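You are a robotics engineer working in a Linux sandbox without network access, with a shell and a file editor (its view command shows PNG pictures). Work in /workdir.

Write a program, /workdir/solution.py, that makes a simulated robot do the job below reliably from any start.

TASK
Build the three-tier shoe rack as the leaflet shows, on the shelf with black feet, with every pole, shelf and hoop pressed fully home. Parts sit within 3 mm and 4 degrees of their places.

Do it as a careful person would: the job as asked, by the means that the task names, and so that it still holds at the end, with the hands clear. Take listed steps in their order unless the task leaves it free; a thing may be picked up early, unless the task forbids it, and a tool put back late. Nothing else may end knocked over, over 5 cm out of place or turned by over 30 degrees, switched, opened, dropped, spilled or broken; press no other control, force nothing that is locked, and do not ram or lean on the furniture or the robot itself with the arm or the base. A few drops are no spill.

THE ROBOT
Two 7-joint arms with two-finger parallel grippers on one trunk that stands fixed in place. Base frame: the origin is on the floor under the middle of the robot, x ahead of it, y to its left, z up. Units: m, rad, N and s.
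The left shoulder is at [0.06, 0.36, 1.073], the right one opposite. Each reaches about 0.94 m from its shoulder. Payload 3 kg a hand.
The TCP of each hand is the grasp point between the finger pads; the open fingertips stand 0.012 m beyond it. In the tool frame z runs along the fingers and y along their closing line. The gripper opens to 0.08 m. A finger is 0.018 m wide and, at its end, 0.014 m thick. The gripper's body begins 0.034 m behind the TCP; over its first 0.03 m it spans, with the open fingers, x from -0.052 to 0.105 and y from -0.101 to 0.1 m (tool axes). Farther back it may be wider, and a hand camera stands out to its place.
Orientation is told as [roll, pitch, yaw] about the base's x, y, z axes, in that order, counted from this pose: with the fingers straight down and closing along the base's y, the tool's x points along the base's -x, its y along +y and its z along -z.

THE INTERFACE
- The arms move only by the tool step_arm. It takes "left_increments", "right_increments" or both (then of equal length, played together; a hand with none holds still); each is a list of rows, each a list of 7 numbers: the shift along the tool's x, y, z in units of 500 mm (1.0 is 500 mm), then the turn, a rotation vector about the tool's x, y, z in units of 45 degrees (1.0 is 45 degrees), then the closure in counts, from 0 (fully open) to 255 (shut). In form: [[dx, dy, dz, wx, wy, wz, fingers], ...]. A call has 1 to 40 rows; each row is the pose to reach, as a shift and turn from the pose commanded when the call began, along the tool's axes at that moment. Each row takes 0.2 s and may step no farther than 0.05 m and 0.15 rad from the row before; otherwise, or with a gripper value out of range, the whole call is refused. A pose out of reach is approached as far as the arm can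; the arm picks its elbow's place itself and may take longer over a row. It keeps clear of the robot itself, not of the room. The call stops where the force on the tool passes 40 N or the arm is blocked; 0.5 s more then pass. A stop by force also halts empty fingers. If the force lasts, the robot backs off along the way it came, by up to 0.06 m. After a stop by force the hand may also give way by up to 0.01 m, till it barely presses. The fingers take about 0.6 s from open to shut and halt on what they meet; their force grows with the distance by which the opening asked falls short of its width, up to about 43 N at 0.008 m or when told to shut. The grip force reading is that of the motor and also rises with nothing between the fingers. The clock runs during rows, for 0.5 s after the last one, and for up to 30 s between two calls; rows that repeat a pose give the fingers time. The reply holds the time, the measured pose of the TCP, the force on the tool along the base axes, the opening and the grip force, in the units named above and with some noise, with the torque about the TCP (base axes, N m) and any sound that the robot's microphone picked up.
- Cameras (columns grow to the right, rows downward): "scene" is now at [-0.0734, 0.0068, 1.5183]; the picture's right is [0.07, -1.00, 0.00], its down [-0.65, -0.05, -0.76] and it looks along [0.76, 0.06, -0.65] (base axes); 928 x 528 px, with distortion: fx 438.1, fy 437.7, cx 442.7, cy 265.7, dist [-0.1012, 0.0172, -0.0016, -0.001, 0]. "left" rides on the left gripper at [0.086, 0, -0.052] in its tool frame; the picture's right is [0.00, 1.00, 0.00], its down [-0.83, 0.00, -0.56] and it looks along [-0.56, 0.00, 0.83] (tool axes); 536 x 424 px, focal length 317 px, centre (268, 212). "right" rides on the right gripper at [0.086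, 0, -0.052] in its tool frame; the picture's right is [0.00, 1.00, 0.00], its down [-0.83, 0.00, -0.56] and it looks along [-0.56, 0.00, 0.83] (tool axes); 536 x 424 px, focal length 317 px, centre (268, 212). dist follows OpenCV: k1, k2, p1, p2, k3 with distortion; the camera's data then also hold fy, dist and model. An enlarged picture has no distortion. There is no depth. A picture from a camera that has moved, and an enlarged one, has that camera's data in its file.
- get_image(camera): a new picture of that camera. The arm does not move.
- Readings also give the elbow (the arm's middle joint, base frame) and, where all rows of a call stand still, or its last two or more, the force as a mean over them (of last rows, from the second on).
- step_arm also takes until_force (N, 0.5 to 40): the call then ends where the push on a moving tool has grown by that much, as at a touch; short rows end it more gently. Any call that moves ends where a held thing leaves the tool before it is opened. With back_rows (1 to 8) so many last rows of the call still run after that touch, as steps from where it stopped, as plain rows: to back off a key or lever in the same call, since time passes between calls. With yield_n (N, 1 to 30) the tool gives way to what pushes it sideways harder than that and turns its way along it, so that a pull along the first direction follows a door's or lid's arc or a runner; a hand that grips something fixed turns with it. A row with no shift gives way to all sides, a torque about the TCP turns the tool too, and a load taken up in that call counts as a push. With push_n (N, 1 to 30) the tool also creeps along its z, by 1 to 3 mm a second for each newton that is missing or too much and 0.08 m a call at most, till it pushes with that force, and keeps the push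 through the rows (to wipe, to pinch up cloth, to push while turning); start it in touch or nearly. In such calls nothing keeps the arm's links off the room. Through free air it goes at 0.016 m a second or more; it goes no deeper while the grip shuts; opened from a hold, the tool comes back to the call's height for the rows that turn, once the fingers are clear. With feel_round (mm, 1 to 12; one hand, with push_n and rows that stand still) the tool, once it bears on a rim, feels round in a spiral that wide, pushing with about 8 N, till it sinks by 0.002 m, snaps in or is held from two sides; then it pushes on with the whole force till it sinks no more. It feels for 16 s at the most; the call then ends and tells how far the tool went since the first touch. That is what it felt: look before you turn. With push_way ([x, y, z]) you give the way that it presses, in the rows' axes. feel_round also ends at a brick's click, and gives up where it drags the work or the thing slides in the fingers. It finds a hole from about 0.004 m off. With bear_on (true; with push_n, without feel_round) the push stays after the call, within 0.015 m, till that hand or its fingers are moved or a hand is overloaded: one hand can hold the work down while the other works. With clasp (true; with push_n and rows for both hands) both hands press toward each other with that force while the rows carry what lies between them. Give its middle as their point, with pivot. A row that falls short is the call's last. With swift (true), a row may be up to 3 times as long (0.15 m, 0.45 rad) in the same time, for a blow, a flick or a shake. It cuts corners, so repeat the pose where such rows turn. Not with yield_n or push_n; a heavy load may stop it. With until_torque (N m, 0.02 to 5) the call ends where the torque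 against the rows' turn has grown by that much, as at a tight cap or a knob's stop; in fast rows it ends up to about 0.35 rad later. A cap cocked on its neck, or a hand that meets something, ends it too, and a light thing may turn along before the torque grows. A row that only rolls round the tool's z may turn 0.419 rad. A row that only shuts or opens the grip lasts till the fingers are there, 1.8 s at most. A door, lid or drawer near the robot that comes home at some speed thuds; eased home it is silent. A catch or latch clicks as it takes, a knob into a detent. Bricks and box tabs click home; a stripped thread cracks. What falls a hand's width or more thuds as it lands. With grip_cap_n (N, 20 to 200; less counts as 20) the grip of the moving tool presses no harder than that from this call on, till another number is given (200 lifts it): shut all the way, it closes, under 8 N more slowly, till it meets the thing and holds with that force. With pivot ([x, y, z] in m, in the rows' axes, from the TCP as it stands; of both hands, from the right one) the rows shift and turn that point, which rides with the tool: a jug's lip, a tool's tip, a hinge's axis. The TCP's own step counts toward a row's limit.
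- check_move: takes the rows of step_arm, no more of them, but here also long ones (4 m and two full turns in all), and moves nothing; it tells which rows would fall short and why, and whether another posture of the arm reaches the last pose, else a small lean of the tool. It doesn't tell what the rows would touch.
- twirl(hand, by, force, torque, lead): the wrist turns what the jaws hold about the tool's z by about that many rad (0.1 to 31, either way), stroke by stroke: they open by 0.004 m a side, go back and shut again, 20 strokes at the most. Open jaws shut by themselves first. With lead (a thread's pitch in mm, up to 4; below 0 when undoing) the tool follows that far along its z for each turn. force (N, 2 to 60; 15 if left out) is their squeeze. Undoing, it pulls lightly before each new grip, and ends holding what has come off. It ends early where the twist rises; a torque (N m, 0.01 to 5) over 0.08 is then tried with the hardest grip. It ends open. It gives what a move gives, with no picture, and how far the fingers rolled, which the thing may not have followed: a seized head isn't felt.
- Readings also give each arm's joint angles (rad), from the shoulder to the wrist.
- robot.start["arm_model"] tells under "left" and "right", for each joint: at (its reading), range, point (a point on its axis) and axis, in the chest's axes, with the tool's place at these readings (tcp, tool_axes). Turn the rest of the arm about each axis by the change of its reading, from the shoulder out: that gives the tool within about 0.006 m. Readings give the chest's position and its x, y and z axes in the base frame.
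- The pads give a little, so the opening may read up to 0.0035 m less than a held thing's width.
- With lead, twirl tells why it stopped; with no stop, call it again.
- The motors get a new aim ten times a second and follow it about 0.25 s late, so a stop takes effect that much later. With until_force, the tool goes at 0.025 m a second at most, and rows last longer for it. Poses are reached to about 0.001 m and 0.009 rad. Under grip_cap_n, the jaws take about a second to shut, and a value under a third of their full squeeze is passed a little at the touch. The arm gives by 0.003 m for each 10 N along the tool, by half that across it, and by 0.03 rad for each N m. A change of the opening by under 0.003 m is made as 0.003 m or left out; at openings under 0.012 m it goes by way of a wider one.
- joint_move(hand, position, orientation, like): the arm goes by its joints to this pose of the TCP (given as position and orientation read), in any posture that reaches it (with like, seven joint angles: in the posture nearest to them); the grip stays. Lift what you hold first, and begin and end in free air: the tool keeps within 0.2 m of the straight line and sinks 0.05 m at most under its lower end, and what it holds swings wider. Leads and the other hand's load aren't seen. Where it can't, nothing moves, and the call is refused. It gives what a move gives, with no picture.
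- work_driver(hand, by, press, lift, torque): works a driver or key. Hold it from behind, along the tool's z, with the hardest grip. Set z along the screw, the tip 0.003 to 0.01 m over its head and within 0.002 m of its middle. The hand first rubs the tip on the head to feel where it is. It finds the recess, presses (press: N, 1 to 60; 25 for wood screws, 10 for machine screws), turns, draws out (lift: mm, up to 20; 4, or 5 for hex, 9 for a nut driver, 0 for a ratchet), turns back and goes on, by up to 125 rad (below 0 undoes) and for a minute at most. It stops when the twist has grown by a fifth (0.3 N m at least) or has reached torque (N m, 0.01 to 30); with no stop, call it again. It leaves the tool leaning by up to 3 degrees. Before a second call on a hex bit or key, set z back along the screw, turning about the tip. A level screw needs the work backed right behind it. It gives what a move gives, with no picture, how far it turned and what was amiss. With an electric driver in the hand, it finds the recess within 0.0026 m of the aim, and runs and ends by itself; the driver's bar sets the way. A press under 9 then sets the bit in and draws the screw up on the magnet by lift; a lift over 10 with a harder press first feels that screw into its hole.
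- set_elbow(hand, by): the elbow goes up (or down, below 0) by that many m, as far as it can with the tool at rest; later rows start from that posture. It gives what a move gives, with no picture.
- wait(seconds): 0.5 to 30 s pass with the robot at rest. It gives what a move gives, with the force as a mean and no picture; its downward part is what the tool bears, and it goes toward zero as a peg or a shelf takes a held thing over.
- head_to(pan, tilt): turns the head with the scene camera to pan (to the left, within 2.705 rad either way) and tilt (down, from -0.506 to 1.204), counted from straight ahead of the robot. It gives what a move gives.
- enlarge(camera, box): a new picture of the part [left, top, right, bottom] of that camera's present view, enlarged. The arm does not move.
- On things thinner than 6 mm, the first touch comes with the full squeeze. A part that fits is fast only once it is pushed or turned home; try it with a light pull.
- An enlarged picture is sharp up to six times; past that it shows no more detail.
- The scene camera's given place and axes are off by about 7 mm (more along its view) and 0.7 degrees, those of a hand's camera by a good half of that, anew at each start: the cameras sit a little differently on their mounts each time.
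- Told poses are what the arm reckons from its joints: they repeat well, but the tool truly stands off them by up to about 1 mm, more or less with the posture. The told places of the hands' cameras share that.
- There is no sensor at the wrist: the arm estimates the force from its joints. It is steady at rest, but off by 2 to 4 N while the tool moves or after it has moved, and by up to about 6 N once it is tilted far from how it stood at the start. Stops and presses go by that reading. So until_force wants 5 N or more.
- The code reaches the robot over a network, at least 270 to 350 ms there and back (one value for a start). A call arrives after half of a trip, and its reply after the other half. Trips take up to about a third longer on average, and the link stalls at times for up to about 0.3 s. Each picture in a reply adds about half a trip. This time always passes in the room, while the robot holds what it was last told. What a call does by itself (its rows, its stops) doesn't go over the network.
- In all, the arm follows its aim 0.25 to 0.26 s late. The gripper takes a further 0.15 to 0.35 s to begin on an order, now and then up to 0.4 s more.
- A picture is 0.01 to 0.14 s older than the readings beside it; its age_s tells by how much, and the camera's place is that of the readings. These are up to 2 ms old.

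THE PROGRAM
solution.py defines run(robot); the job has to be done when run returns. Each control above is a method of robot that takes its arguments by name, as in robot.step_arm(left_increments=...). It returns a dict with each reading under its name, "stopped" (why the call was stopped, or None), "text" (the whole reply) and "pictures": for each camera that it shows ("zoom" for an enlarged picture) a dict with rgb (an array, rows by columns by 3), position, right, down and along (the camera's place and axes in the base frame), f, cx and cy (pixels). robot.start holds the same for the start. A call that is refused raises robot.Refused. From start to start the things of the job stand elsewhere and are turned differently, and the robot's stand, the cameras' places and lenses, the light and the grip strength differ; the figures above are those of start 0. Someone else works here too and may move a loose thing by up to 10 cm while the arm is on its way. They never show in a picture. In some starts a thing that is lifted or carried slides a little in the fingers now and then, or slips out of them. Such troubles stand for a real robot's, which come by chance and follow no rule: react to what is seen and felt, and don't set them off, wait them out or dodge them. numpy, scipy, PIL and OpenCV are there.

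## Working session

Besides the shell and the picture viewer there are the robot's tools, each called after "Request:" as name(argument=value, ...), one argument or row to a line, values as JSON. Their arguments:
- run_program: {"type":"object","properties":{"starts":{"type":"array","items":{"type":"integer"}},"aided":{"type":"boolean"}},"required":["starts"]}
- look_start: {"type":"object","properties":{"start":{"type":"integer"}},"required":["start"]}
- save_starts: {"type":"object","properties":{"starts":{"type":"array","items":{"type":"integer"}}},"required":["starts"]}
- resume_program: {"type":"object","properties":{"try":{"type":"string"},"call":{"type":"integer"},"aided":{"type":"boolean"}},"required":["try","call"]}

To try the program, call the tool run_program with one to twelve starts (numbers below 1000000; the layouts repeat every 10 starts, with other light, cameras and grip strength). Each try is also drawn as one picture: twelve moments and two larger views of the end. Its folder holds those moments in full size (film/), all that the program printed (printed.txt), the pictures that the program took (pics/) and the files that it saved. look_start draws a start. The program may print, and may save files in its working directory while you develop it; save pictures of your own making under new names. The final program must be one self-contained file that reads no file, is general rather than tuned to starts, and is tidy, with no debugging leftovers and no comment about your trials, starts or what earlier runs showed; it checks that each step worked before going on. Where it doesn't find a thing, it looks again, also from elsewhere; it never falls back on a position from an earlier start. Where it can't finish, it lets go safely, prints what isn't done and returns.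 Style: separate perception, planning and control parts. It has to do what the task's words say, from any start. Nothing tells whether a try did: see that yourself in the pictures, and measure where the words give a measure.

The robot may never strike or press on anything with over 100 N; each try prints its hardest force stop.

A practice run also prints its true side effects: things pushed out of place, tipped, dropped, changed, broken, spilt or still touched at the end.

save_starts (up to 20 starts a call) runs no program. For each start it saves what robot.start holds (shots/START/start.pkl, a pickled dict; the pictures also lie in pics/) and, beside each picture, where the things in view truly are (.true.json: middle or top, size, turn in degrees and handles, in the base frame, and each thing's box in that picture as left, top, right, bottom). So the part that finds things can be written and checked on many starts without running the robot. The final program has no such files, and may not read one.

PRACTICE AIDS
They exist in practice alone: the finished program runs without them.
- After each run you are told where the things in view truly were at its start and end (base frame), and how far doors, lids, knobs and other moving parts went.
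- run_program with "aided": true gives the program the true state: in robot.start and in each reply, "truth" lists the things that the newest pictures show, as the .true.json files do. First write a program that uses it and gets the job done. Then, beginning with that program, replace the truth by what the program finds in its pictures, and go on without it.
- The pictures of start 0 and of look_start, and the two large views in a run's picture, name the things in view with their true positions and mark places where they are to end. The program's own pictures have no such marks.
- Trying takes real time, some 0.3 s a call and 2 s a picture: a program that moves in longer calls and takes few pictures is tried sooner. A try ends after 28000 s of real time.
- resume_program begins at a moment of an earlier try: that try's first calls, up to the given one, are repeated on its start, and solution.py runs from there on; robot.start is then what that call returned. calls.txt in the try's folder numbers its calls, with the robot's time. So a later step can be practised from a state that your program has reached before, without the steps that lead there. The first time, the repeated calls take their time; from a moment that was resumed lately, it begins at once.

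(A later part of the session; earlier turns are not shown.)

```bash
cd /workdir; cat dev/src/00_head.py dev/src/10_perception.py
```

```text
"""Builds the three-tier shoe rack: poles, grid shelf, poles, wood-topped shelf, hoops.

The file has four parts: perception (pictures to places), planning (places to tool poses),
control (arms and cameras) and the job, which runs the leaflet's steps and checks each one.
Units are m, rad and N; places are in the base frame unless a name says otherwise.
"""
import itertools
from contextlib import suppress
from dataclasses import dataclass, field
from functools import cached_property

import cv2
import numpy as np
from scipy.optimize import least_squares
from scipy.spatial.transform import Rotation

# The kit's dimensions.
SHELF_HALF = np.array([0.2525, 0.1])          # half length, half width
SOCKET_HALF = np.array([0.2405, 0.088])       # socket centres from the shelf's middle
SOCKET_RADIUS = 0.0105
SKIRT = 0.020                                 # from a shelf's top to where it bears on a pole
SPIGOT = 0.016
BOARD = 0.003                                 # the wood on the top shelf
FOOTED_HEIGHT = 0.039                         # the footed shelf's top above the bench
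RESTING_HEIGHT = 0.065                        # a spare shelf's top above the bench
POLE_LENGTH = 0.188
POLE_RADIUS = 0.011
POLE_BORE = 0.0097
TIP_RADIUS = 0.0099                           # a pole is a little thinner at its lower end
POLE_RISE = 0.172                             # a seated pole's top above its socket
HOOP_HEIGHT = 0.0912                          # from a hoop's tips to the middle of its bar
HOOP_BEND = 0.033
HOOP_TUBE = 0.0077                            # radii: of the tube, a spigot and its end face
HOOP_SPIGOT = 0.0095
HOOP_TIP = 0.0088
HOOP_RESTING = 0.012                          # a spare hoop's tips above the bench
HOOP_BEHIND = 0.16                            # its middle beyond the last pole of its block
CORNERS = np.array([[-1, -1], [-1, 1], [1, 1], [1, -1]])
ENDS = ((0, 1), (2, 3))                       # the corners of each short end

# The stretch of bench that is searched, and a first guess of its height that the survey corrects.
BENCH_X = (0.50, 1.16)
BENCH_Y = (-0.66, 0.62)
BENCH_GUESS = 0.75

SIDES = {'left': 1, 'right': -1}
UP = np.array([0.0, 0.0, 1.0])
ZERO = np.zeros(3)


class Trouble(Exception):
    """A step could not be done."""


def turn(vector):
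    return Rotation.from_rotvec(vector).as_matrix()


def turn_vector(matrix):
    return Rotation.from_matrix(matrix).as_rotvec()


def yawed(angle):
    return turn([0.0, 0.0, angle])


def unit(vector):
    return vector / np.linalg.norm(vector, axis=-1, keepdims=True)


def flat(vector):
    return np.array([vector[0], vector[1], 0.0])


def length(vector):
    return float(np.linalg.norm(vector))


# ---------------------------------------------------------------------------------------------
# Perception
# ---------------------------------------------------------------------------------------------

class View:
    """A picture without distortion. `mount` (shift, turn) corrects the camera's told pose."""

    def __init__(self, picture, mount):
        self.rgb = np.asarray(picture['rgb'], np.float32)
        self.told_position = np.array(picture['position'], float)
        self.told_axes = np.column_stack([picture['right'], picture['down'], picture['along']])
        self.f = picture['f']
        self.centre = np.array([picture['cx'], picture['cy']]) - 0.5
        self.remount(mount)

    def remount(self, mount):
        self.mount = mount
        self.position, self.axes = self.placed(mount)

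    def placed(self, mount):
        return self.told_position + self.told_axes @ mount[:3], self.told_axes @ turn(mount[3:])

    def project(self, points):
        local = (points - self.position) @ self.axes
        return self.f * local[..., :2] / np.maximum(local[..., 2:], 1e-3) + self.centre

    def shows(self, points, margin=2):
        pixels = self.project(points)
        return ((pixels > margin) & (pixels < np.array(self.rgb.shape[1::-1]) - 1 - margin)).all(-1)

    @cached_property
    def smooth(self):
        return cv2.GaussianBlur(self.rgb, (0, 0), 0.7)

    def colours(self, points):
        """The picture's colours at a table of places."""
        return cv2.remap(self.smooth, np.float32(self.project(points)), None, cv2.INTER_LINEAR)

    def footprint(self, z):
        """Corners of the picture on the level plane at height z, cut off far away."""
        height, width = self.rgb.shape[:2]
        pixels = np.array([[0, 0], [width, 0], [0, height], [width, height]])
        rays = np.column_stack([(pixels - self.centre) / self.f, np.ones(4)]) @ self.axes.T
        return self.position + rays * ((z - self.position[2]) / np.minimum(rays[:, 2:], -0.1))

    def flatten(self, centre, half, step, axes=np.eye(3)):
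        """The picture as it lies on a plane, where it is valid, and the plane's points."""
        across, down = (step * np.arange(-round(h / step), round(h / step) + 1) for h in half)
        points = centre + across[None, :, None] * axes[:, 0] + down[:, None, None] * axes[:, 1]
        pixels = self.project(points).astype(np.float32)
        blur = max(0.6, 0.4 * step * self.f / length(centre - self.position))
        image = cv2.remap(cv2.GaussianBlur(self.rgb, (0, 0), blur), pixels, None,
                          cv2.INTER_LINEAR, borderMode=cv2.BORDER_REPLICATE)
        return image, self.shows(points), points


class Sighting:
    """A ring's middle as seen in a view: `point` lies on the ray to it, at the assumed height."""

    def __init__(self, view, point, radius, quality):
        self.view, self.point, self.radius, self.quality = view, point, radius, quality
        self.bearing = unit((point - view.position) @ view.axes)

    def miss(self, point, mount=None):
        """The offset of a place from the ray, with the view's own mount or with another."""
        view = self.view
        position, axes = (view.position, view.axes) if mount is None else view.placed(mount)
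        ray, offset = axes @ self.bearing, point - position
        return offset - ray * (offset @ ray)

    def at_height(self, z):
        ray = self.view.axes @ self.bearing
        return self.view.position + ray * (z - self.view.position[2]) / ray[2]


def circle_points(angles):
    return np.column_stack([np.cos(angles), np.sin(angles)])


def brightness(image):
    return image.mean(-1) / 130


def warmth(image):
    return (image[..., 0] - image[..., 2]) / 130


def redness(image):
    return 2.5 * (image[..., 0] - image[..., 2]) / (image.sum(-1) + 40)


def tint(image):
    return np.log((image[..., 0] + 8) / (image[..., 1] + 8))


def copper(image, valid):
    """1 where the picture is clearly redder than its grey parts, 0 where it is grey."""
    tints = tint(image)
    return np.clip((tints - np.percentile(tints[valid], 25) - 0.03) / 0.08, 0, 1)


# A ring's radius, and the shade that rises from its inside to its outside.
RINGS = {'socket': (SOCKET_RADIUS, brightness), 'pole': (POLE_BORE, warmth)}


def ring_response(shade, valid, radius, width):
    """How well the shade rises outward on a circle round each pixel (1 at best)."""
    slope_y, slope_x = np.gradient(cv2.GaussianBlur(shade, (0, 0), width))
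    weight = valid / (np.hypot(slope_x, slope_y) + 0.02)
    reach = int(radius + 3 * width)
    y, x = np.mgrid[-reach:reach + 1, -reach:reach + 1]
    distance = np.hypot(x, y) + 1e-6
    ring = np.exp(-0.5 * ((distance - radius) / width) ** 2)
    ring /= ring.sum() * distance
    return sum(cv2.filter2D(np.float32(slope * weight), -1, np.float32(ring * way),
                            borderType=cv2.BORDER_CONSTANT)
               for slope, way in ((slope_x, x), (slope_y, y)))


def fit_ring(view, guess, kind, search=0.006, axes=np.eye(3)):
    """The socket or pole top near `guess`, fitted to its rim; None if there is none."""
    radius, shading = RINGS[kind]
    step = 0.0002
    image, valid, points = view.flatten(guess, [radius + search + 0.003] * 2, step, axes)
    shade = shading(image)
    response = ring_response(shade, valid, radius / step, 1.5)
    response[np.linalg.norm(points - guess, axis=-1) > search] = -1
    row, column = np.unravel_index(response.argmax(), response.shape)
    circle = np.array([column, row, radius / step])
    spokes = circle_points(np.linspace(0, 2 * np.pi, 120, endpoint=False))
    pixels_per_step = np.linalg.norm(
        view.project(guess + step * spokes @ axes[:, :2].T) - view.project(guess), axis=1)
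    grain = np.clip(0.7 / pixels_per_step, 1.0, 3.0)

    def along_spokes(values, offsets):
        radii = circle[2] + grain[:, None] * offsets
        places = np.float32(circle[:2] + spokes[:, None] * radii[..., None])
        return cv2.remap(np.float32(values), places, None, cv2.INTER_LINEAR)

    def off_circle(trial):
        return (np.linalg.norm(rim - trial[:2], axis=1) - trial[2]) / grain[good]

    for span in (3.5, 2.5):
        offsets = np.arange(-span, span + 0.1, 0.25)
        rise = along_spokes(shade, offsets + 1) - along_spokes(shade, offsets - 1)
        steepest = rise.argmax(1)
        good = (steepest > 0) & (steepest < len(offsets) - 1) & (rise.max(1) > 0.03)
        good &= along_spokes(valid, offsets).min(1) > 0.5
        if good.sum() < 25:
            return None
        weights = np.clip(rise - 0.7 * rise.max(1, keepdims=True), 0, None) + 1e-9
        radii = circle[2] + grain * (weights @ offsets / weights.sum(1))
        rim = (circle[:2] + spokes * radii[:, None])[good]
        circle = least_squares(off_circle, circle, loss='cauchy', f_scale=0.5).x
    quality = (np.abs(off_circle(circle)) < 1.0).sum() / len(spokes)
    if quality < 0.45 or abs(circle[2] * step / radius - 1) > 0.1:
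        return None
    point = points[0, 0] + step * (axes[:, :2] @ circle[:2])
    return Sighting(view, point, circle[2] * step, quality)


def find_rings(view, z, kind):
    """All sockets or pole tops that the view shows at about height z over the bench."""
    step = 0.0007
    corners = view.footprint(z)[:, :2]
    low = np.maximum(corners.min(0), [BENCH_X[0], BENCH_Y[0]])
    high = np.minimum(corners.max(0), [BENCH_X[1], BENCH_Y[1]])
    if (high - low).min() < 0.03:
        return []
    radius, shading = RINGS[kind]
    image, valid, points = view.flatten(np.append((low + high) / 2, z), (high - low) / 2, step)
    response = ring_response(shading(image), valid, radius / step, 1.0)
    peaks = (response == cv2.dilate(response, np.ones((21, 21)))) & (response > 0.3)
    best = points[peaks][np.argsort(-response[peaks])[:12]]
    rings = [fit_ring(view, point, kind, search=0.002) for point in best]
    return [ring for ring in rings if ring]


def find_all_rings(views, z, kind):
    """The rings of several overlapping views, each once."""
    rings = []
    for ring in sorted((r for view in views for r in find_rings(view, z, kind)),
                       key=lambda r: -r.quality):
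        if all(length(ring.point - other.point) > 0.012 for other in rings):
            rings.append(ring)
    return rings


@dataclass
class Part:
    """A part's pose: its middle, and axes along its length, across it and upward."""
    middle: np.ndarray
    axes: np.ndarray

    def point(self, along=0.0, across=0.0, up=0.0):
        return self.middle + self.axes @ [along, across, up]

    @property
    def yaw(self):
        return np.arctan2(self.axes[1, 0], self.axes[0, 0])

    def moved(self, shift, twist=ZERO, pivot=None):
        """The part shifted, and turned about `pivot` or else its middle."""
        pivot = self.middle if pivot is None else pivot
        rotation = turn(twist)
        return type(self)(pivot + shift + rotation @ (self.middle - pivot), rotation @ self.axes)


@dataclass
class Shelf(Part):
    """A shelf; its middle is that of its top."""
    sightings: dict = field(default_factory=dict)

    def sockets(self, up=0.0):
        return np.array([self.point(*(corner * SOCKET_HALF), up) for corner in CORNERS])

    def misfit(self):
        sockets = self.sockets()
        return max(length(seen.miss(sockets[k])) for k, seen in self.sightings.items())

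    def facing(self, way):
        """The same shelf with its length axis toward `way`."""
        if self.axes[:, 0] @ way >= 0:
            return self
        return Shelf(self.middle, self.axes * [-1, -1, 1],
                     {(k + 2) % 4: seen for k, seen in self.sightings.items()})


def fit_shelf(guess, sightings, stiffness, pivot=None):
    """The pose that puts the sockets on their rays. `stiffness` weighs the guess in each of the
    pivot's x, y, z and the three turns against a ray's miss of one m."""

    def misses(change):
        sockets = guess.moved(*np.split(change, 2), pivot).sockets()
        return np.concatenate([change * stiffness]
                              + [seen.miss(sockets[k]) for k, seen in sightings.items()])

    shelf = guess.moved(*np.split(least_squares(misses, np.zeros(6)).x, 2), pivot)
    shelf.sightings = sightings
    return shelf


LYING_LEVEL = np.array([0, 0, 0, 10, 10, 0])
ON_THE_BENCH = np.array([0, 0, 1, 10, 10, 0])
IN_THE_HAND = np.array([0.02, 0.02, 0.02, 0.002, 0.002, 0.002])


def sight_end(view, shelf, end, kind, search):
    """The two sockets (or pole tops) of one end of a shelf, by corner, as far as they show."""
    places = shelf.sockets()[list(end)]
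    single = {}
    for lower in (0, 0.02, -0.02, 0.04)[:1 + int(search / 0.012)]:
        rings = [ring for ring in find_rings(view, places[:, 2].mean() - lower, kind)
                 if ring.quality > 0.6]
        misses = [[ring.miss(place) for ring in rings] for place in places]
        pairs = [(length(a - b) + 0.1 * length(a + b), i, j)
                 for (i, a), (j, b) in itertools.product(*map(enumerate, misses))
                 if i != j and length(a + b) < 2 * search and length(a - b) < 0.004 + search / 3]
        if pairs:
            return dict(zip(end, (rings[k] for k in min(pairs)[1:])))
        single.update({corner: ring for corner, place in zip(end, places) for ring in rings
                       if length(ring.miss(place)) < 0.006})
    return single


def find_shelves(views, z):
    """The level shelves at about height z of which at least three sockets show."""
    rings = [ring for ring in find_all_rings(views, z, 'socket') if ring.quality > 0.7]
    found = []
    for first, second in itertools.permutations(rings, 2):
        end = second.point - first.point
        scale = length(end) / (2 * SOCKET_HALF[1])
        if abs(scale - 1) > 0.08:
            continue
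        along = np.cross(unit(end), UP)
        side = along * 2 * SOCKET_HALF[0] * scale
        sightings = {0: first, 1: second}
        for corner, place in ((2, second.point + side), (3, first.point + side)):
            nearest = min(rings, key=lambda ring: length(ring.point - place))
            if length(nearest.point - place) < 0.025:
                sightings[corner] = nearest
        if len(sightings) >= 3:
            guess = Shelf((first.point + second.point + side) / 2,
                          np.column_stack([along, unit(end), UP]))
            shelf = fit_shelf(guess, sightings, LYING_LEVEL)
            if shelf.misfit() < 0.005:
                found.append(shelf)
    shelves = []
    for shelf in sorted(found, key=lambda s: -sum(r.quality for r in s.sightings.values())):
        taken = [id(ring) for other in shelves for ring in other.sightings.values()]
        if all(id(ring) not in taken for ring in shelf.sightings.values()):
            shelves.append(shelf)
    return shelves


def find_deck(views, deck, kinds):
    """Where a shelf of the rack has been shifted to; None if it isn't seen. `kinds` tells for its
    corners whether a socket or a pole's top shows there."""
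    rises = {'socket': 0.0, 'pole': POLE_RISE}
    rings = {kind: find_all_rings(views, deck.middle[2] + rises[kind], kind)
             for kind in set(kinds.values())}
    marks = [(k, ring.point) for k, kind in kinds.items() for ring in rings[kind]
             if length(flat(ring.point - deck.sockets()[k])) < 0.15]
    fits = []
    for chosen in itertools.combinations(marks, min(len(kinds), 3)):
        corners, points = map(np.array, zip(*chosen))
        if len(set(corners)) == len(corners):
            model, seen = (CORNERS[corners] * SOCKET_HALF) @ [1, 1j], points @ [1, 1j, 0]
            yaw = np.angle(np.vdot(model - model.mean(), seen))
            middles = seen - model * np.exp(1j * yaw)
            fits.append((np.abs(middles - middles.mean()).max(), yaw, middles.mean()))
    misfit, yaw, middle = min(fits, key=lambda fit: fit[0], default=(np.inf, 0, 0))
    note('find_deck', len(marks), misfit, yaw, middle)
    return Shelf(np.array([middle.real, middle.imag, deck.middle[2]]), yawed(yaw)) if misfit < 0.003 else None


def top_redness(views, shelf):
    """How brown the middle of a shelf's top looks."""
    values = []
    for view in views:
        image, valid, _ = view.flatten(shelf.middle, (0.2, 0.05), 0.004, shelf.axes)
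        values.extend(redness(image)[valid])
    return np.median(values)


def find_poles(views, z):
    """The tops of the poles that stand with their tops at about height z."""
    poles = []
    for ring in find_all_rings(views, z, 'pole'):
        toward = unit(flat(ring.view.position - ring.point))
        flank = ring.point + toward * POLE_RADIUS - 0.02 * UP
        image, _, _ = ring.view.flatten(flank, (0.005, 0.012), 0.001,
                                        np.column_stack([np.cross(UP, toward), UP, toward]))
        inside, _, _ = ring.view.flatten(ring.point, (0.005, 0.005), 0.001)
        copper = np.median(redness(image)) - np.median(redness(inside)) > 0.2
        if copper and ring.quality > 0.75 and abs(ring.radius / POLE_BORE - 1) < 0.07:
            poles.append(ring)
    return poles


class Pole(Part):
    """A pole; its middle is that of its lower end."""

    @property
    def top(self):
        return self.point(up=POLE_LENGTH)


def fit_pole(view, guess, grip):
    """A held pole, swung about `grip` till its lower end lies on the outline that the view shows
    near the guess, and how well that fits (1 at best)."""
    step, search, tip = 0.0001, 60, guess.middle
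    toward = flat(view.position - tip)
    if length(toward) < 2 * TIP_RADIUS or not view.shows(tip):
        return guess, 0.0
    bearing = np.arctan2(toward[1], toward[0])
    grazing = np.arccos(TIP_RADIUS / length(toward))
    rises = np.linspace(0.002, 0.035, 20)
    angles = np.concatenate([grazing * np.linspace(-0.93, 0.93, 50), [grazing] * 20, [-grazing] * 20])
    rises = np.concatenate([np.zeros(50), rises, rises])
    normals = circle_points(bearing + angles)
    outline = tip + np.outer(rises, guess.axes[:, 2])
    outline[:, :2] += TIP_RADIUS * normals
    rays = outline - view.position
    outline = view.position + rays * (tip[2] - view.position[2]) / rays[:, 2:]
    reach = np.abs(outline - tip).max(0)[:2] + (search + 25) * step
    image, valid, points = view.flatten(tip, reach, step)
    tinted = copper(image, valid)

    def window(values, place):
        column, row = np.round((place - points[0, 0, :2]) / step).astype(int)
        return values[row - search:row + search + 1, column - search:column + search + 1]

    # The shiny pole mirrors many edges; its outline is the edge with copper on one side only.
    score = 0
    for place, out in zip(outline[:, :2], 0.001 * normals):
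        edge = np.linalg.norm(window(image, place + out / 4) - window(image, place - out / 4), axis=-1)
        outside = window(tinted, place + out / 2)
        score += window(valid, place + out) / len(outline) * (
            edge / (edge + 15) * (1 - outside) + 0.3 * (window(tinted, place - 2 * out) - outside))
    row, column = np.unravel_index(score.argmax(), score.shape)
    if max(abs(row - search), abs(column - search)) == search:
        return guess, 0.0
    shift = step * np.array([column - search, row - search, 0])
    return guess.moved(ZERO, np.cross(tip - grip, shift) / length(tip - grip) ** 2, grip), score.max()


def hoop_sections():
    """Centres, directions and radii of cross-sections along a hoop, in its own axes."""
    leg, shoulder = SOCKET_HALF[1], HOOP_HEIGHT - HOOP_BEND
    half = [(leg, 0, z, 0, 0, 1, HOOP_SPIGOT) for z in np.arange(0.004, 0.0135, 0.0015)]
    half += [(leg, 0, z, 0, 0, 1, HOOP_TUBE) for z in np.arange(0.033, shoulder, 0.003)]
    half += [(leg - HOOP_BEND * (1 - cos), 0, shoulder + HOOP_BEND * sin, -sin, 0, cos, HOOP_TUBE)
             for cos, sin in circle_points(np.linspace(0, np.pi / 2, 12))]
    half += [(x, 0, HOOP_HEIGHT, -1, 0, 0, HOOP_TUBE) for x in np.arange(0.004, leg - HOOP_BEND, 0.008)]
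    return np.split(np.vstack([half, np.multiply(half, [-1, 1, 1, -1, 1, 1, 1])]), [3, 6], axis=1)


class Hoop(Part):
    """A hoop; its middle lies between its tips."""

    def tips(self):
        return np.array([self.point(along) for along in (-SOCKET_HALF[1], SOCKET_HALF[1])])

    def outline(self, eye):
        """Points of the outline as seen from `eye`, and the way out of it, in the hoop's axes."""
        eye = (eye - self.middle) @ self.axes
        centres, ways, radii = hoop_sections()
        toward = np.cross(ways, np.cross(eye - centres, ways))
        grazing = np.arccos(np.minimum(radii / np.linalg.norm(toward, axis=1, keepdims=True), 1))
        normals = [np.cos(grazing) * unit(toward) + np.sin(side * grazing) * np.cross(ways, unit(toward))
                   for side in (1, -1)]
        points = [centres + radii * outward for outward in normals]
        for along in (-SOCKET_HALF[1], SOCKET_HALF[1]):
            angles = np.arctan2(eye[1], eye[0] - along) + np.linspace(-0.9, 0.9, 12)
            spokes = np.column_stack([circle_points(angles), np.zeros(12)])
            points.append([along, 0, 0] + HOOP_TIP * spokes)
            normals.append(unit(np.cross(np.cross(UP, spokes), eye - points[-1])))
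        return np.vstack(points), np.vstack(normals)


def copper_edges(view, points, normals, search):
    """The edges with copper inside that lie nearest to outline points, and which were found."""
    offsets = np.linspace(-search, search, 81)
    pixel = np.maximum(np.linalg.norm(points - view.position, axis=1, keepdims=True) / view.f, 0.00015)
    lines = [points[:, None] + normals[:, None] * (offsets + k * pixel)[..., None] for k in (-3, -1, 1, 3)]
    inside, inner, outer, outside = map(view.colours, lines)
    score = np.linalg.norm(inner - outer, axis=-1) * np.clip(tint(inside) - tint(outside) - 0.05, 0, 0.2)
    score *= view.shows(lines[0]) & view.shows(lines[-1])
    best = score.argmax(1)
    found = (score.max(1) > 1.0) & (best > 0) & (best < len(offsets) - 1)
    return points + normals * offsets[best, None], found


def fit_hoop(guess, views, floor, freedoms=range(6)):
    """The pose that puts a hoop's outline on its edges, and the least share of the outline that
    then fits in a view. What lies under the height `floor` is hidden in the holes."""
    free = np.eye(6)[list(freedoms)]
    change = np.zeros(len(free))

    def changed(trial):
        return guess.moved(*np.split(trial @ free, 2))

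    def misses(trial):
        hoop = changed(trial)
        return [((hoop.middle + points @ hoop.axes.T - edges) * normals).sum(1)
                for points, edges, normals in matches]

    for search in (0.007, 0.004, 0.002, 0.0015):
        hoop, matches, counts = changed(change), [], []
        for view in views:
            points, normals = hoop.outline(view.position)
            places, normals = hoop.middle + points @ hoop.axes.T, normals @ hoop.axes.T
            edges, found = copper_edges(view, places, normals, search)
            shown = view.shows(places) & (places[:, 2] > floor + 0.002)
            matches.append([values[found & shown] for values in (points, edges, normals)])
            counts.append(max(shown.sum(), 40))
        change = least_squares(lambda trial: np.concatenate([*misses(trial), 0.002 * trial]), change,
                               loss='cauchy', f_scale=search / 6, x_scale=0.001).x
    return changed(change), min((np.abs(miss) < 0.001).sum() / count
                                for miss, count in zip(misses(change), counts))


def hoop_behind(tops):
    """Where to look for a hoop: it shares its block with a row of poles."""
    first, *_, last = sorted(tops, key=lambda top: top[0])
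    along = unit(flat(last - first))
    return Hoop(last + HOOP_BEHIND * along + (HOOP_RESTING - POLE_LENGTH) * UP,
                np.column_stack([along, np.cross(UP, along), UP]))


def likeliest_hoop(views, hoops, shifts):
    """Of these hoops, each with each shift, the one with most copper inside its outline."""
    def scores(hoop, view):
        points, normals = hoop.outline(view.position)
        chosen = np.flatnonzero(points[:, 2] > SPIGOT)[::2]
        places = hoop.middle + points[chosen] @ hoop.axes.T + shifts[:, None]
        inside, outside = (tint(view.colours(places + reach * normals[chosen] @ hoop.axes.T))
                           for reach in (-0.004, 0.004))
        return (np.clip(inside - outside, -0.25, 0.25) * view.shows(places, 10)).sum(1)

    table = np.array([sum(scores(hoop, view) for view in views) for hoop in hoops])
    hoop, shift = np.unravel_index(table.argmax(), table.shape)
    return hoops[hoop].moved(shifts[shift])


def find_hoop(view, guess, search):
    """The hoop that stands within `search` of the guess; None if there is none."""
    steps = np.arange(-search, search, 0.004)
    hoop = likeliest_hoop([view], [guess.moved(ZERO, yaw * UP) for yaw in np.arange(-0.4, 0.41, 0.05)],
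                          np.array(list(itertools.product(steps, steps, [0.0]))))
    hoop, share = fit_hoop(hoop, [view], guess.middle[2] + SPIGOT, freedoms=(0, 1, 2, 5))
    note('find_hoop', hoop.middle, hoop.axes[:, 0], share)
    return hoop if share > 0.55 else None


def find_slid_hoop(views, guess, grip, tool, floor):
    """A hoop that has slid between the finger pads, turned on them, or turned about its held leg."""
    steps = np.arange(-0.016, 0.017, 0.004)
    hoops = [guess.moved(ZERO, yaw * guess.axes[:, 2], grip).moved(ZERO, angle * tool[:, 1], grip)
             for yaw in np.arange(-0.24, 0.25, 0.04) for angle in np.arange(-0.48, 0.49, 0.04)]
    shifts = np.array(list(itertools.product(steps, [0.0], steps))) @ tool.T
    return fit_hoop(likeliest_hoop(views, hoops, shifts), views, floor)


def anchor(view, sightings, places):
    """Turns and shifts a view a little, so that the sighted sockets lie at the given places."""
    def misses(change):
        return np.concatenate([seen.miss(place, view.mount + change) for seen, place in zip(sightings, places)]
                              + [change * np.repeat([0.05, 0.02], 3)])

    view.remount(view.mount + least_squares(misses, np.zeros(6)).x)


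def fit_mount(sightings, points, spread, points_known=False):
    """A camera's mount error, and the places that it saw. `sightings` holds (index of the
    place, sighting); `spread` is how far the mount's shift and turn are off as a rule."""
    points = np.array(points)

    def unpack(values):
        return values[:6], points if points_known else points + values[6:].reshape(-1, 3)

    def misses(values):
        mount, places = unpack(values)
        return np.concatenate([seen.miss(places[k], mount) / 0.0004 for k, seen in sightings]
                              + [mount / np.repeat(spread, 3), values[6:] / 0.1])

    values = np.zeros(6 if points_known else 6 + points.size)
    for loss in ('linear', 'cauchy'):
        values = least_squares(misses, values, loss=loss, f_scale=2.0, x_scale=0.001).x
    mount, places = unpack(values)
    return mount, places, np.array([length(seen.miss(places[k], mount)) for k, seen in sightings])


def find_bench_edge(views, shelf, z):
    """The x of the bench's front edge: the first long, sharp change of colour before `shelf`."""
    step = 0.001
    xs = np.arange(shelf.sockets()[:, 0].min() - 0.06, BENCH_X[0] - 0.05, -step)
    points = np.stack(np.broadcast_arrays(
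        xs[:, None], shelf.middle[1] + np.arange(-0.15, 0.15, 0.002), z), axis=-1)
    change = np.zeros(len(xs))
    for view in views:
        image = cv2.remap(cv2.GaussianBlur(view.rgb, (0, 0), 1.0),
                          np.float32(view.project(points)), None, cv2.INTER_LINEAR)
        steps = np.linalg.norm(image[4:] - image[:-4], axis=-1) * view.shows(points, 12)[2:-2]
        change[2:-2] = np.maximum(change[2:-2], np.median(steps, axis=1))
    return xs[np.argmax(change > 0.5 * change.max())]
```

```bash
cd /workdir; cat dev/src/20_planning.py dev/src/30_control.py
```

```text
# ---------------------------------------------------------------------------------------------
# Planning
# ---------------------------------------------------------------------------------------------

FINGERS_DOWN = np.diag([-1.0, 1.0, -1.0])
FINGERTIP = 0.012                             # beyond the TCP
FINGER_EDGE = 0.008                           # from a fingertip's middle
PALM = 0.034                                  # behind the TCP
HAND_HALF_WIDTH = 0.102
EASY_SPAN = 0.692                             # shoulder to wrist, with the elbow still bent
POLE_GRIP = 0.018                             # the TCP's depth under a held pole's top
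HOOP_GRIP = 0.053                             # the TCP's height over a held hoop's tips
HOOP_TILT = 48                                # degrees; keeps the forearm off the rack
DROOP = 0.115                                 # of a shelf that is held by its end
SAG = 75.0                                    # more droop for each m that it pries the fingers open
RAISED = 0.3                                  # a carried shelf points up, so it settles into the hand
TURNED_IN = 0.08
WRIST = 0.21                                  # behind the TCP
WRIST_ASIDE = 0.47                            # the best y for the wrist of a level hand
LANE = np.array([0.36, 0.483, 0.0])           # where that wrist rises with a shelf
CAMERA = np.array([0.086, 0.0, -0.052])       # in the tool's axes
PRESSES = (33.0, 38.0, 45.0)                  # forces that are tried in turn on a joint

# Joint angles that the arms should stay near.
PARKED = (-0.2, -0.8, 0.0, 2.3, 0.0, 1.3, -0.2)
REACHING = (0.1, 0.3, 0.0, 1.9, 0.0, 0.7)
WATCHING = (-0.3, -0.45, 0.85, 1.9, -0.5, 0.65, -2.2)
LEVEL_HAND = (-0.5, 0.4, 0.1, 2.6, 2.6, 1.5, -1.5)

# The palm, the hand camera and the box opposite it, as corners in the tool's axes.
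HAND_BOXES = (((-0.024, -0.102, -0.06), (0.024, 0.102, -PALM)),
              ((-0.032, -0.102, -0.10), (0.032, 0.102, -0.06)),
              ((0.068, -0.016, -0.08), (0.108, 0.016, -0.038)),
              ((-0.052, -0.018, -0.10), (-0.03, 0.018, -0.05)))
HAND_POINTS = np.array([point for low, high in HAND_BOXES for point in itertools.product(
    *(np.linspace(a, b, 2 + int((b - a) / 0.008)) for a, b in zip(low, high)))])


def tool_axes(tilt, heading=0.0, roll=0.0):
    """Fingers down, tilted toward `heading` and rolled about themselves, all in degrees.
    Without roll the camera is behind the fingers; at 180 it is ahead of them."""
    tilt, heading, roll = np.radians([tilt, heading, roll])
    return yawed(heading) @ turn([0.0, -tilt, 0.0]) @ FINGERS_DOWN @ yawed(roll)


def reaching_posture(side, axes):
    """Joint angles for a tool that points downward; the camera turns by way of the outside."""
    camera = np.cross(axes[:, 1], -UP)
    twist = np.arctan2(SIDES[side] * camera[1], -camera[0])
    return (*REACHING, 0.15 - (twist + 2 * np.pi * (twist < -2.0)))


class Reach:
    """How far an arm has to stretch for a pose."""

    def __init__(self, model, chest):
        points, along = np.array(model['point']), np.array(model['tool_axes'][2])
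        wrist = points[5] - model['tcp']
        self.shoulder = points[1] + chest
        self.behind = -wrist @ along
        self.aside = length(wrist + self.behind * along)

    def span(self, position, axes):
        offset = position - self.behind * axes[:, 2] - self.shoulder
        axial = offset @ axes[:, 2]
        return np.hypot(axial, length(offset - axial * axes[:, 2]) - self.aside)

    def heading(self, position):
        offset = position - self.shoulder
        return np.degrees(np.arctan2(offset[1], offset[0]))

    def least_tilt(self, position, heading=0.0):
        for tilt in range(0, 90):
            if self.span(position, tool_axes(tilt, heading)) < EASY_SPAN:
                return tilt
        raise Trouble('a place is out of reach')


@dataclass
class Column:
    """Something to keep clear of, from its top down to the bench."""
    top: np.ndarray
    half: np.ndarray
    axes: np.ndarray

    @classmethod
    def of_pole(cls, top):
        return cls(top, np.full(2, POLE_RADIUS), np.eye(3))

    @classmethod
    def of_shelf(cls, shelf):
        return cls(shelf.middle, SHELF_HALF, shelf.axes)

    def distance(self, points):
        local = (points - self.top) @ self.axes
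        outside = np.column_stack([np.abs(local[:, :2]) - self.half, local[:, 2]])
        return (np.linalg.norm(np.maximum(outside, 0), axis=1) + np.minimum(outside.max(1), 0)).min()


def clearance(position, axes, columns):
    points = position + HAND_POINTS @ axes.T
    return min((column.distance(points) for column in columns), default=np.inf)


def first_clear(choices, room, enough=0.012):
    """The first choice that leaves enough room, or else the one that leaves most."""
    return max(choices, key=lambda choice: min(room(choice), enough))


def plan_pole(side, reach, top, socket, columns):
    """The tool's axes for taking the pole at `top` and for setting it into `socket`.
    Both have the same tilt, so the pole stays upright."""
    heading = reach.heading(socket) / 2
    least = reach.least_tilt(socket + (POLE_LENGTH - POLE_GRIP + 0.03) * UP, heading)
    # Tilted far, a camera behind the fingers would lose sight of the pole's tip.
    choices = [(tilt, -SIDES[side] * swing, 0) for swing in (0, -25, 90, 75, 105)
               for tilt in (least, least + 6, least + 12, 16, 20) if least <= tilt <= 20]
    choices += [(max(least, 10), SIDES[side] * swing, 180) for swing in (0, -20, 20)]
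    grip = top - POLE_GRIP * UP
    choices = [choice for choice in choices if reach.span(top + 0.06 * UP, tool_axes(*choice)) < EASY_SPAN]
    if not choices:
        raise Trouble('a pole is out of reach')
    tilt, swing, roll = first_clear(choices, lambda c: clearance(grip, tool_axes(*c), columns))
    return tool_axes(tilt, swing, roll), tool_axes(tilt, heading, roll)


def calibration_poses(side, target, z):
    """Tool poses at height z from which the hand camera sees `target` from different sides."""
    for tilt, heading, roll, ahead in ((0, 0, 0, 0.07), (22, 0, 0, 0.16),
                                       (0, -60, 0, 0.03), (20, 20, 180, 0.0)):
        axes = tool_axes(tilt, SIDES[side] * heading, roll)
        yield flat(target) - ahead * np.cross(axes[:, 1], UP) + z * UP, axes


def watching_pose(side, middle):
    """The tool pose from which a hand's camera sees all of a shelf at `middle` from above."""
    axes = tool_axes(64, 0, 180)
    return middle + [-0.24, 0.015 * SIDES[side], 0.42] - axes @ CAMERA, axes


def plan_shelf_grip(side, shelf):
    """The level tool's pose at a shelf's near end, with the palm against it. The grip is off
    centre where that keeps the wrist from straying out beside the bench."""
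    wrist = shelf.point(-SHELF_HALF[0] + PALM - WRIST)
    across = np.clip(WRIST_ASIDE * SIDES[side] - wrist[1], -0.037, 0.025)
    return (shelf.point(-SHELF_HALF[0] + PALM, across, -0.005),
            tool_axes(90, np.degrees(shelf.yaw), -90 * SIDES[side]))


def shelf_axes(yaw, raised=0.0):
    return yawed(yaw) @ turn([0.0, -raised, 0.0])


def rising_path(side, start, height):
    """Places of the TCP with the held shelf's axes, in short stages, up beside the rack. The shelf
    is turned in a little, as the wrist can't roll to point straight away from the shoulder."""
    yaw = -TURNED_IN * SIDES[side]
    lane = LANE * [1, SIDES[side], 0] + WRIST * yawed(yaw)[:, 0]
    yield lane + (start[2] + 0.05) * UP, shelf_axes(yaw, RAISED / 3)
    for z in np.linspace(start[2] + 0.12, height, 2 + int((height - start[2] - 0.12) / 0.08)):
        yield lane - 0.015 * yawed(yaw)[:, 0] + z * UP, shelf_axes(yaw, RAISED)


def swinging_path(side, goal, goal_yaw):
    """The same from there to over the rack. The shelf swings round before it comes forward, which
    keeps the arm off the wall."""
    yaw = -TURNED_IN * SIDES[side]
    first = LANE * [1, SIDES[side], 0] + goal[2] * UP
    last = goal - WRIST * yawed(goal_yaw)[:, 0]
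    for share in np.linspace(0, 1, 7)[1:]:
        heading = yaw + share * (goal_yaw - yaw)
        wrist = first + (last - first) * [share ** 2, share, share]
        yield wrist + WRIST * yawed(heading)[:, 0], shelf_axes(heading, RAISED)


def plan_hoop_grip(side, reach, hoop, columns):
    """The tool's pose at a hoop's near leg. The rack leaves no room for the hand but outside."""
    leg = hoop.point(-SOCKET_HALF[1], up=HOOP_GRIP)
    choices = [tool_axes(HOOP_TILT, np.degrees(hoop.yaw) - SIDES[side] * swing)
               for swing in (52, 57, 47, 62, 42)]
    choices = [axes for axes in choices if reach.span(leg, axes) < EASY_SPAN]
    if not choices:
        raise Trouble('a hoop is out of reach')
    axes = first_clear(choices, lambda axes: clearance(leg, axes, columns), 0.01)
    return leg - 0.002 * unit(flat(axes[:, 2])), axes


def plan_press(reach, spot):
    """The tool's pose with the lowest edge of the shut fingertips on `spot`."""
    heading = reach.heading(spot) / 2
    tilt = reach.least_tilt(spot + 0.045 * UP, heading)
    axes = tool_axes(tilt, heading, 180)
    return spot - axes @ [-FINGER_EDGE * min(tilt / 10, 1), 0, FINGERTIP], axes


def search_offsets():
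    """Where to aim, relative to a hole, as one try after another misses it."""
    yield from (ZERO, ZERO, ZERO)
    for k in (0, 3, 1, 4, 2, 5):
        yield yawed(k * np.pi / 3) @ [0.0012, 0, 0]


# ---------------------------------------------------------------------------------------------
# Control
# ---------------------------------------------------------------------------------------------

class Slipped(Trouble):
    """The held thing has left the fingers."""


class Blocked(Trouble):
    """The arm met something, or fell short of its goal."""


class Arm:
    """One arm with its gripper; `link.readings` holds the newest reply."""

    def __init__(self, link, side):
        self.link, self.side = link, side
        start = link.readings
        self.reach = Reach(start['arm_model'][side], np.array(start['chest position']))
        self.closure = 0
        self.parked = False

    def read(self, name):
        return np.array(self.link.readings[f'{self.side}_{name}'])

    @property
    def position(self):
        return self.read('position')

    @property
    def axes(self):
        return Rotation.from_euler('xyz', self.read('orientation')).as_matrix() @ FINGERS_DOWN

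    @property
    def gap(self):
        return float(self.read('finger_gap'))

    def local(self, points):
        return (points - self.position) @ self.axes

    def world(self, points):
        return self.position + points @ self.axes.T

    def shift(self, offset, twist=ZERO, pace=0.03, spin=0.1, touch=None):
        """A straight move by `offset` and `twist`, at most `pace` and `spin` a row.
        With `touch` it ends where the force grows by that much; tells if it ran to its end."""
        count = int(np.ceil(max(length(offset) / pace, length(twist) / spin, 1)))
        calls = -(-count // 40)
        count = -(-count // calls)
        options = {'until_force': touch} if touch else {}
        self.parked = False
        for _ in range(calls):
            whole = np.concatenate([offset @ self.axes / 0.5, twist @ self.axes / (np.pi / 4)]) / calls
            rows = [[*(whole * (k + 1) / count).tolist(), self.closure] for k in range(count)]
            stopped = self.link.call('step_arm', **{f'{self.side}_increments': rows}, **options)
            if stopped and 'left the tool' in stopped:
                raise Slipped(f'a part slipped out of the {self.side} hand')
            if stopped and not touch:
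                raise Blocked(f'the {self.side} arm was stopped')
            if stopped:
                return False
        return True

    def glide(self, position, axes=None, **how):
        twist = ZERO if axes is None else turn_vector(axes @ self.axes.T)
        return self.shift(position - self.position, twist, **how)

    def go(self, position, axes=None, within=0.002, **how):
        """A straight move through free air, made good until the tool is there."""
        for _ in range(3):
            self.glide(position, axes, **how)
            askew = 0 if axes is None else length(turn_vector(axes @ self.axes.T))
            if length(position - self.position) < within and askew < 0.006 + 3 * within:
                return
        if length(position - self.position) > 0.006 + within:
            raise Blocked(f'the {self.side} arm fell short')

    def swing(self, position, axes, posture=None):
        """A move by the joints, which also brings the arm into a known posture."""
        posture = reaching_posture(self.side, axes) if posture is None else posture
        angles = Rotation.from_matrix(axes @ FINGERS_DOWN).as_euler('xyz')
        self.parked = False
        if self.link.call('joint_move', hand=self.side, position=position.tolist(),
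                          orientation=angles.tolist(), like=[float(q) for q in posture]):
            raise Blocked(f'the {self.side} arm was stopped')

    def park(self):
        if not self.parked:
            self.swing(np.array([0.38, 0.47 * SIDES[self.side], 1.25]), tool_axes(15), PARKED)
            self.parked = True

    def jaws(self, gap):
        """Opens the fingers to `gap`, or shuts them with 0."""
        closure = round(255 * (1 - gap / 0.08))
        if closure != self.closure or abs(self.gap - gap) > 0.004:
            self.closure = closure
            self.link.call('step_arm', **{f'{self.side}_increments': [[0, 0, 0, 0, 0, 0, closure]]})

    def press(self, force, drift=ZERO):
        """Presses down in steps until a joint snaps or the force is reached, then eases off. The
        tool goes sideways by `drift` for each m that it sinks. The arm bends under the load, which
        is made good and then taken back. Tells whether it snapped, and the lowest height."""
        start, axes, idle = self.position, self.axes, self.read('force')[2]
        offset, twist, snaps = ZERO, ZERO, self.link.snaps

        def goal():
            return start + (start[2] - self.position[2]) * (drift - UP)

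        for _ in range(14):
            borne = self.read('force')[2] - idle
            if borne > force - 1.5 or self.link.snaps > snaps:
                break
            step = goal() - self.position - np.clip((force - borne) / 3000, 0.0015, 0.005) * UP
            bend = turn_vector(axes @ self.axes.T)
            if not self.shift(step, bend, pace=0.002, touch=30):
                return self.link.snaps > snaps, self.position[2]
            offset, twist = offset + step, twist + bend
        lowest = self.position[2]
        self.shift(goal() - start - offset, -twist, pace=0.005)
        return self.link.snaps > snaps, lowest

    def back_off(self, gap):
        """Opens the fingers to `gap` and draws them back along themselves."""
        self.jaws(gap)
        self.shift(-0.065 * self.axes[:, 2], pace=0.012)


class Link:
    """The calls to the robot, with the newest readings and a count of the snaps heard."""

    def __init__(self, robot):
        self.robot, self.readings, self.snaps = robot, robot.start, 0

    def call(self, name, **arguments):
        try:
            self.readings = getattr(self.robot, name)(**arguments)
        except self.robot.Refused as refusal:
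            raise Blocked(f'{name} was refused: {refusal}') from refusal
        self.snaps += str(self.readings.get('heard', '')).count('snap')
        return self.readings['stopped']

    def picture(self, camera):
        return self.robot.get_image(camera=camera)['pictures'][camera]

    def enlarged(self, camera, box):
        return self.robot.enlarge(camera=camera, box=[round(b) for b in box])['pictures']['zoom']


class Cameras:
    """Takes views, with each camera's mount error as far as it is known."""

    def __init__(self, link, arms):
        self.link, self.arms = link, arms
        self.mounts = {name: np.zeros(6) for name in ('scene', *arms)}
        self.lenses = {name: link.readings['pictures'][name] for name in self.mounts}
        self.seats = {}
        for side, arm in arms.items():
            view = View(self.lenses[side], self.mounts[side])
            self.seats[side] = arm.local(view.position), arm.axes.T @ view.axes

    def turn_head(self, pan, tilt):
        self.link.call('head_to', pan=pan, tilt=tilt)
        self.lenses['scene'] = self.link.picture('scene')

    def whole(self, side):
        return View(self.link.picture(side), self.mounts[side])

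    def pixels(self, camera, points):
        """Where places lie in a camera's whole picture."""
        lens, mount = self.lenses[camera], self.mounts[camera]
        if camera == 'scene':
            position = np.array(lens['position'])
            axes = np.column_stack([lens['right'], lens['down'], lens['along']])
        else:
            arm = self.arms[camera]
            position, axes = arm.world(self.seats[camera][0]), arm.axes @ self.seats[camera][1]
        local = (np.atleast_2d(points) - position - axes @ mount[:3]) @ axes @ turn(mount[3:])
        matrix = np.array([[lens['f'], 0, lens['cx']], [0, lens.get('fy', lens['f']), lens['cy']],
                           [0, 0, 1]])
        distortion = np.array(lens.get('dist', np.zeros(5)), float)
        return cv2.projectPoints(local, np.zeros(3), np.zeros(3), matrix, distortion)[0][:, 0]

    def enlarge(self, camera, middle, size):
        whole = np.array(self.lenses[camera]['rgb'].shape[1::-1])
        size = whole * np.clip((size / whole).max(), 1 / 6, 1)
        corner = np.clip(middle - size / 2, 0, whole - size)
        return View(self.link.enlarged(camera, [*corner, *(corner + size)]), self.mounts[camera])

    def close_up(self, camera, points, margin):
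        """An enlarged view of these places, with `margin` (m) round them."""
        corners = np.array(list(itertools.product((-margin, margin), repeat=3))) * [1, 1, 0.5]
        pixels = self.pixels(camera, (np.atleast_2d(points)[:, None] + corners).reshape(-1, 3))
        return self.enlarge(camera, (pixels.min(0) + pixels.max(0)) / 2, np.ptp(pixels, axis=0))

    def sight(self, camera, shelf, kind='socket', search=0.01, ends=ENDS):
        """The sockets of a shelf, or the pole tops in their places, from a close-up of each end."""
        sightings = {}
        for end in ends:
            view = self.close_up(camera, shelf.sockets()[list(end)], 0.015 + search)
            sightings.update(sight_end(view, shelf, end, kind, search))
        return sightings

    def survey(self, camera, low, high):
        """Overlapping enlarged views of the bench between two heights."""
        whole = np.array(self.lenses[camera]['rgb'].shape[1::-1])
        corners = np.array(list(itertools.product(BENCH_X, BENCH_Y, (low, high))))
        pixels = np.clip(self.pixels(camera, corners), 0, whole)
        span = np.ptp(pixels, axis=0)
        counts = np.ceil(span / ([210, 112] if camera == 'scene' else whole / 2)).astype(int)
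        return [self.enlarge(camera, pixels.min(0) + span * (np.array(cell) + 0.5) / counts,
                             span / counts + 16)
                for cell in itertools.product(range(counts[0]), range(counts[1]))]
```

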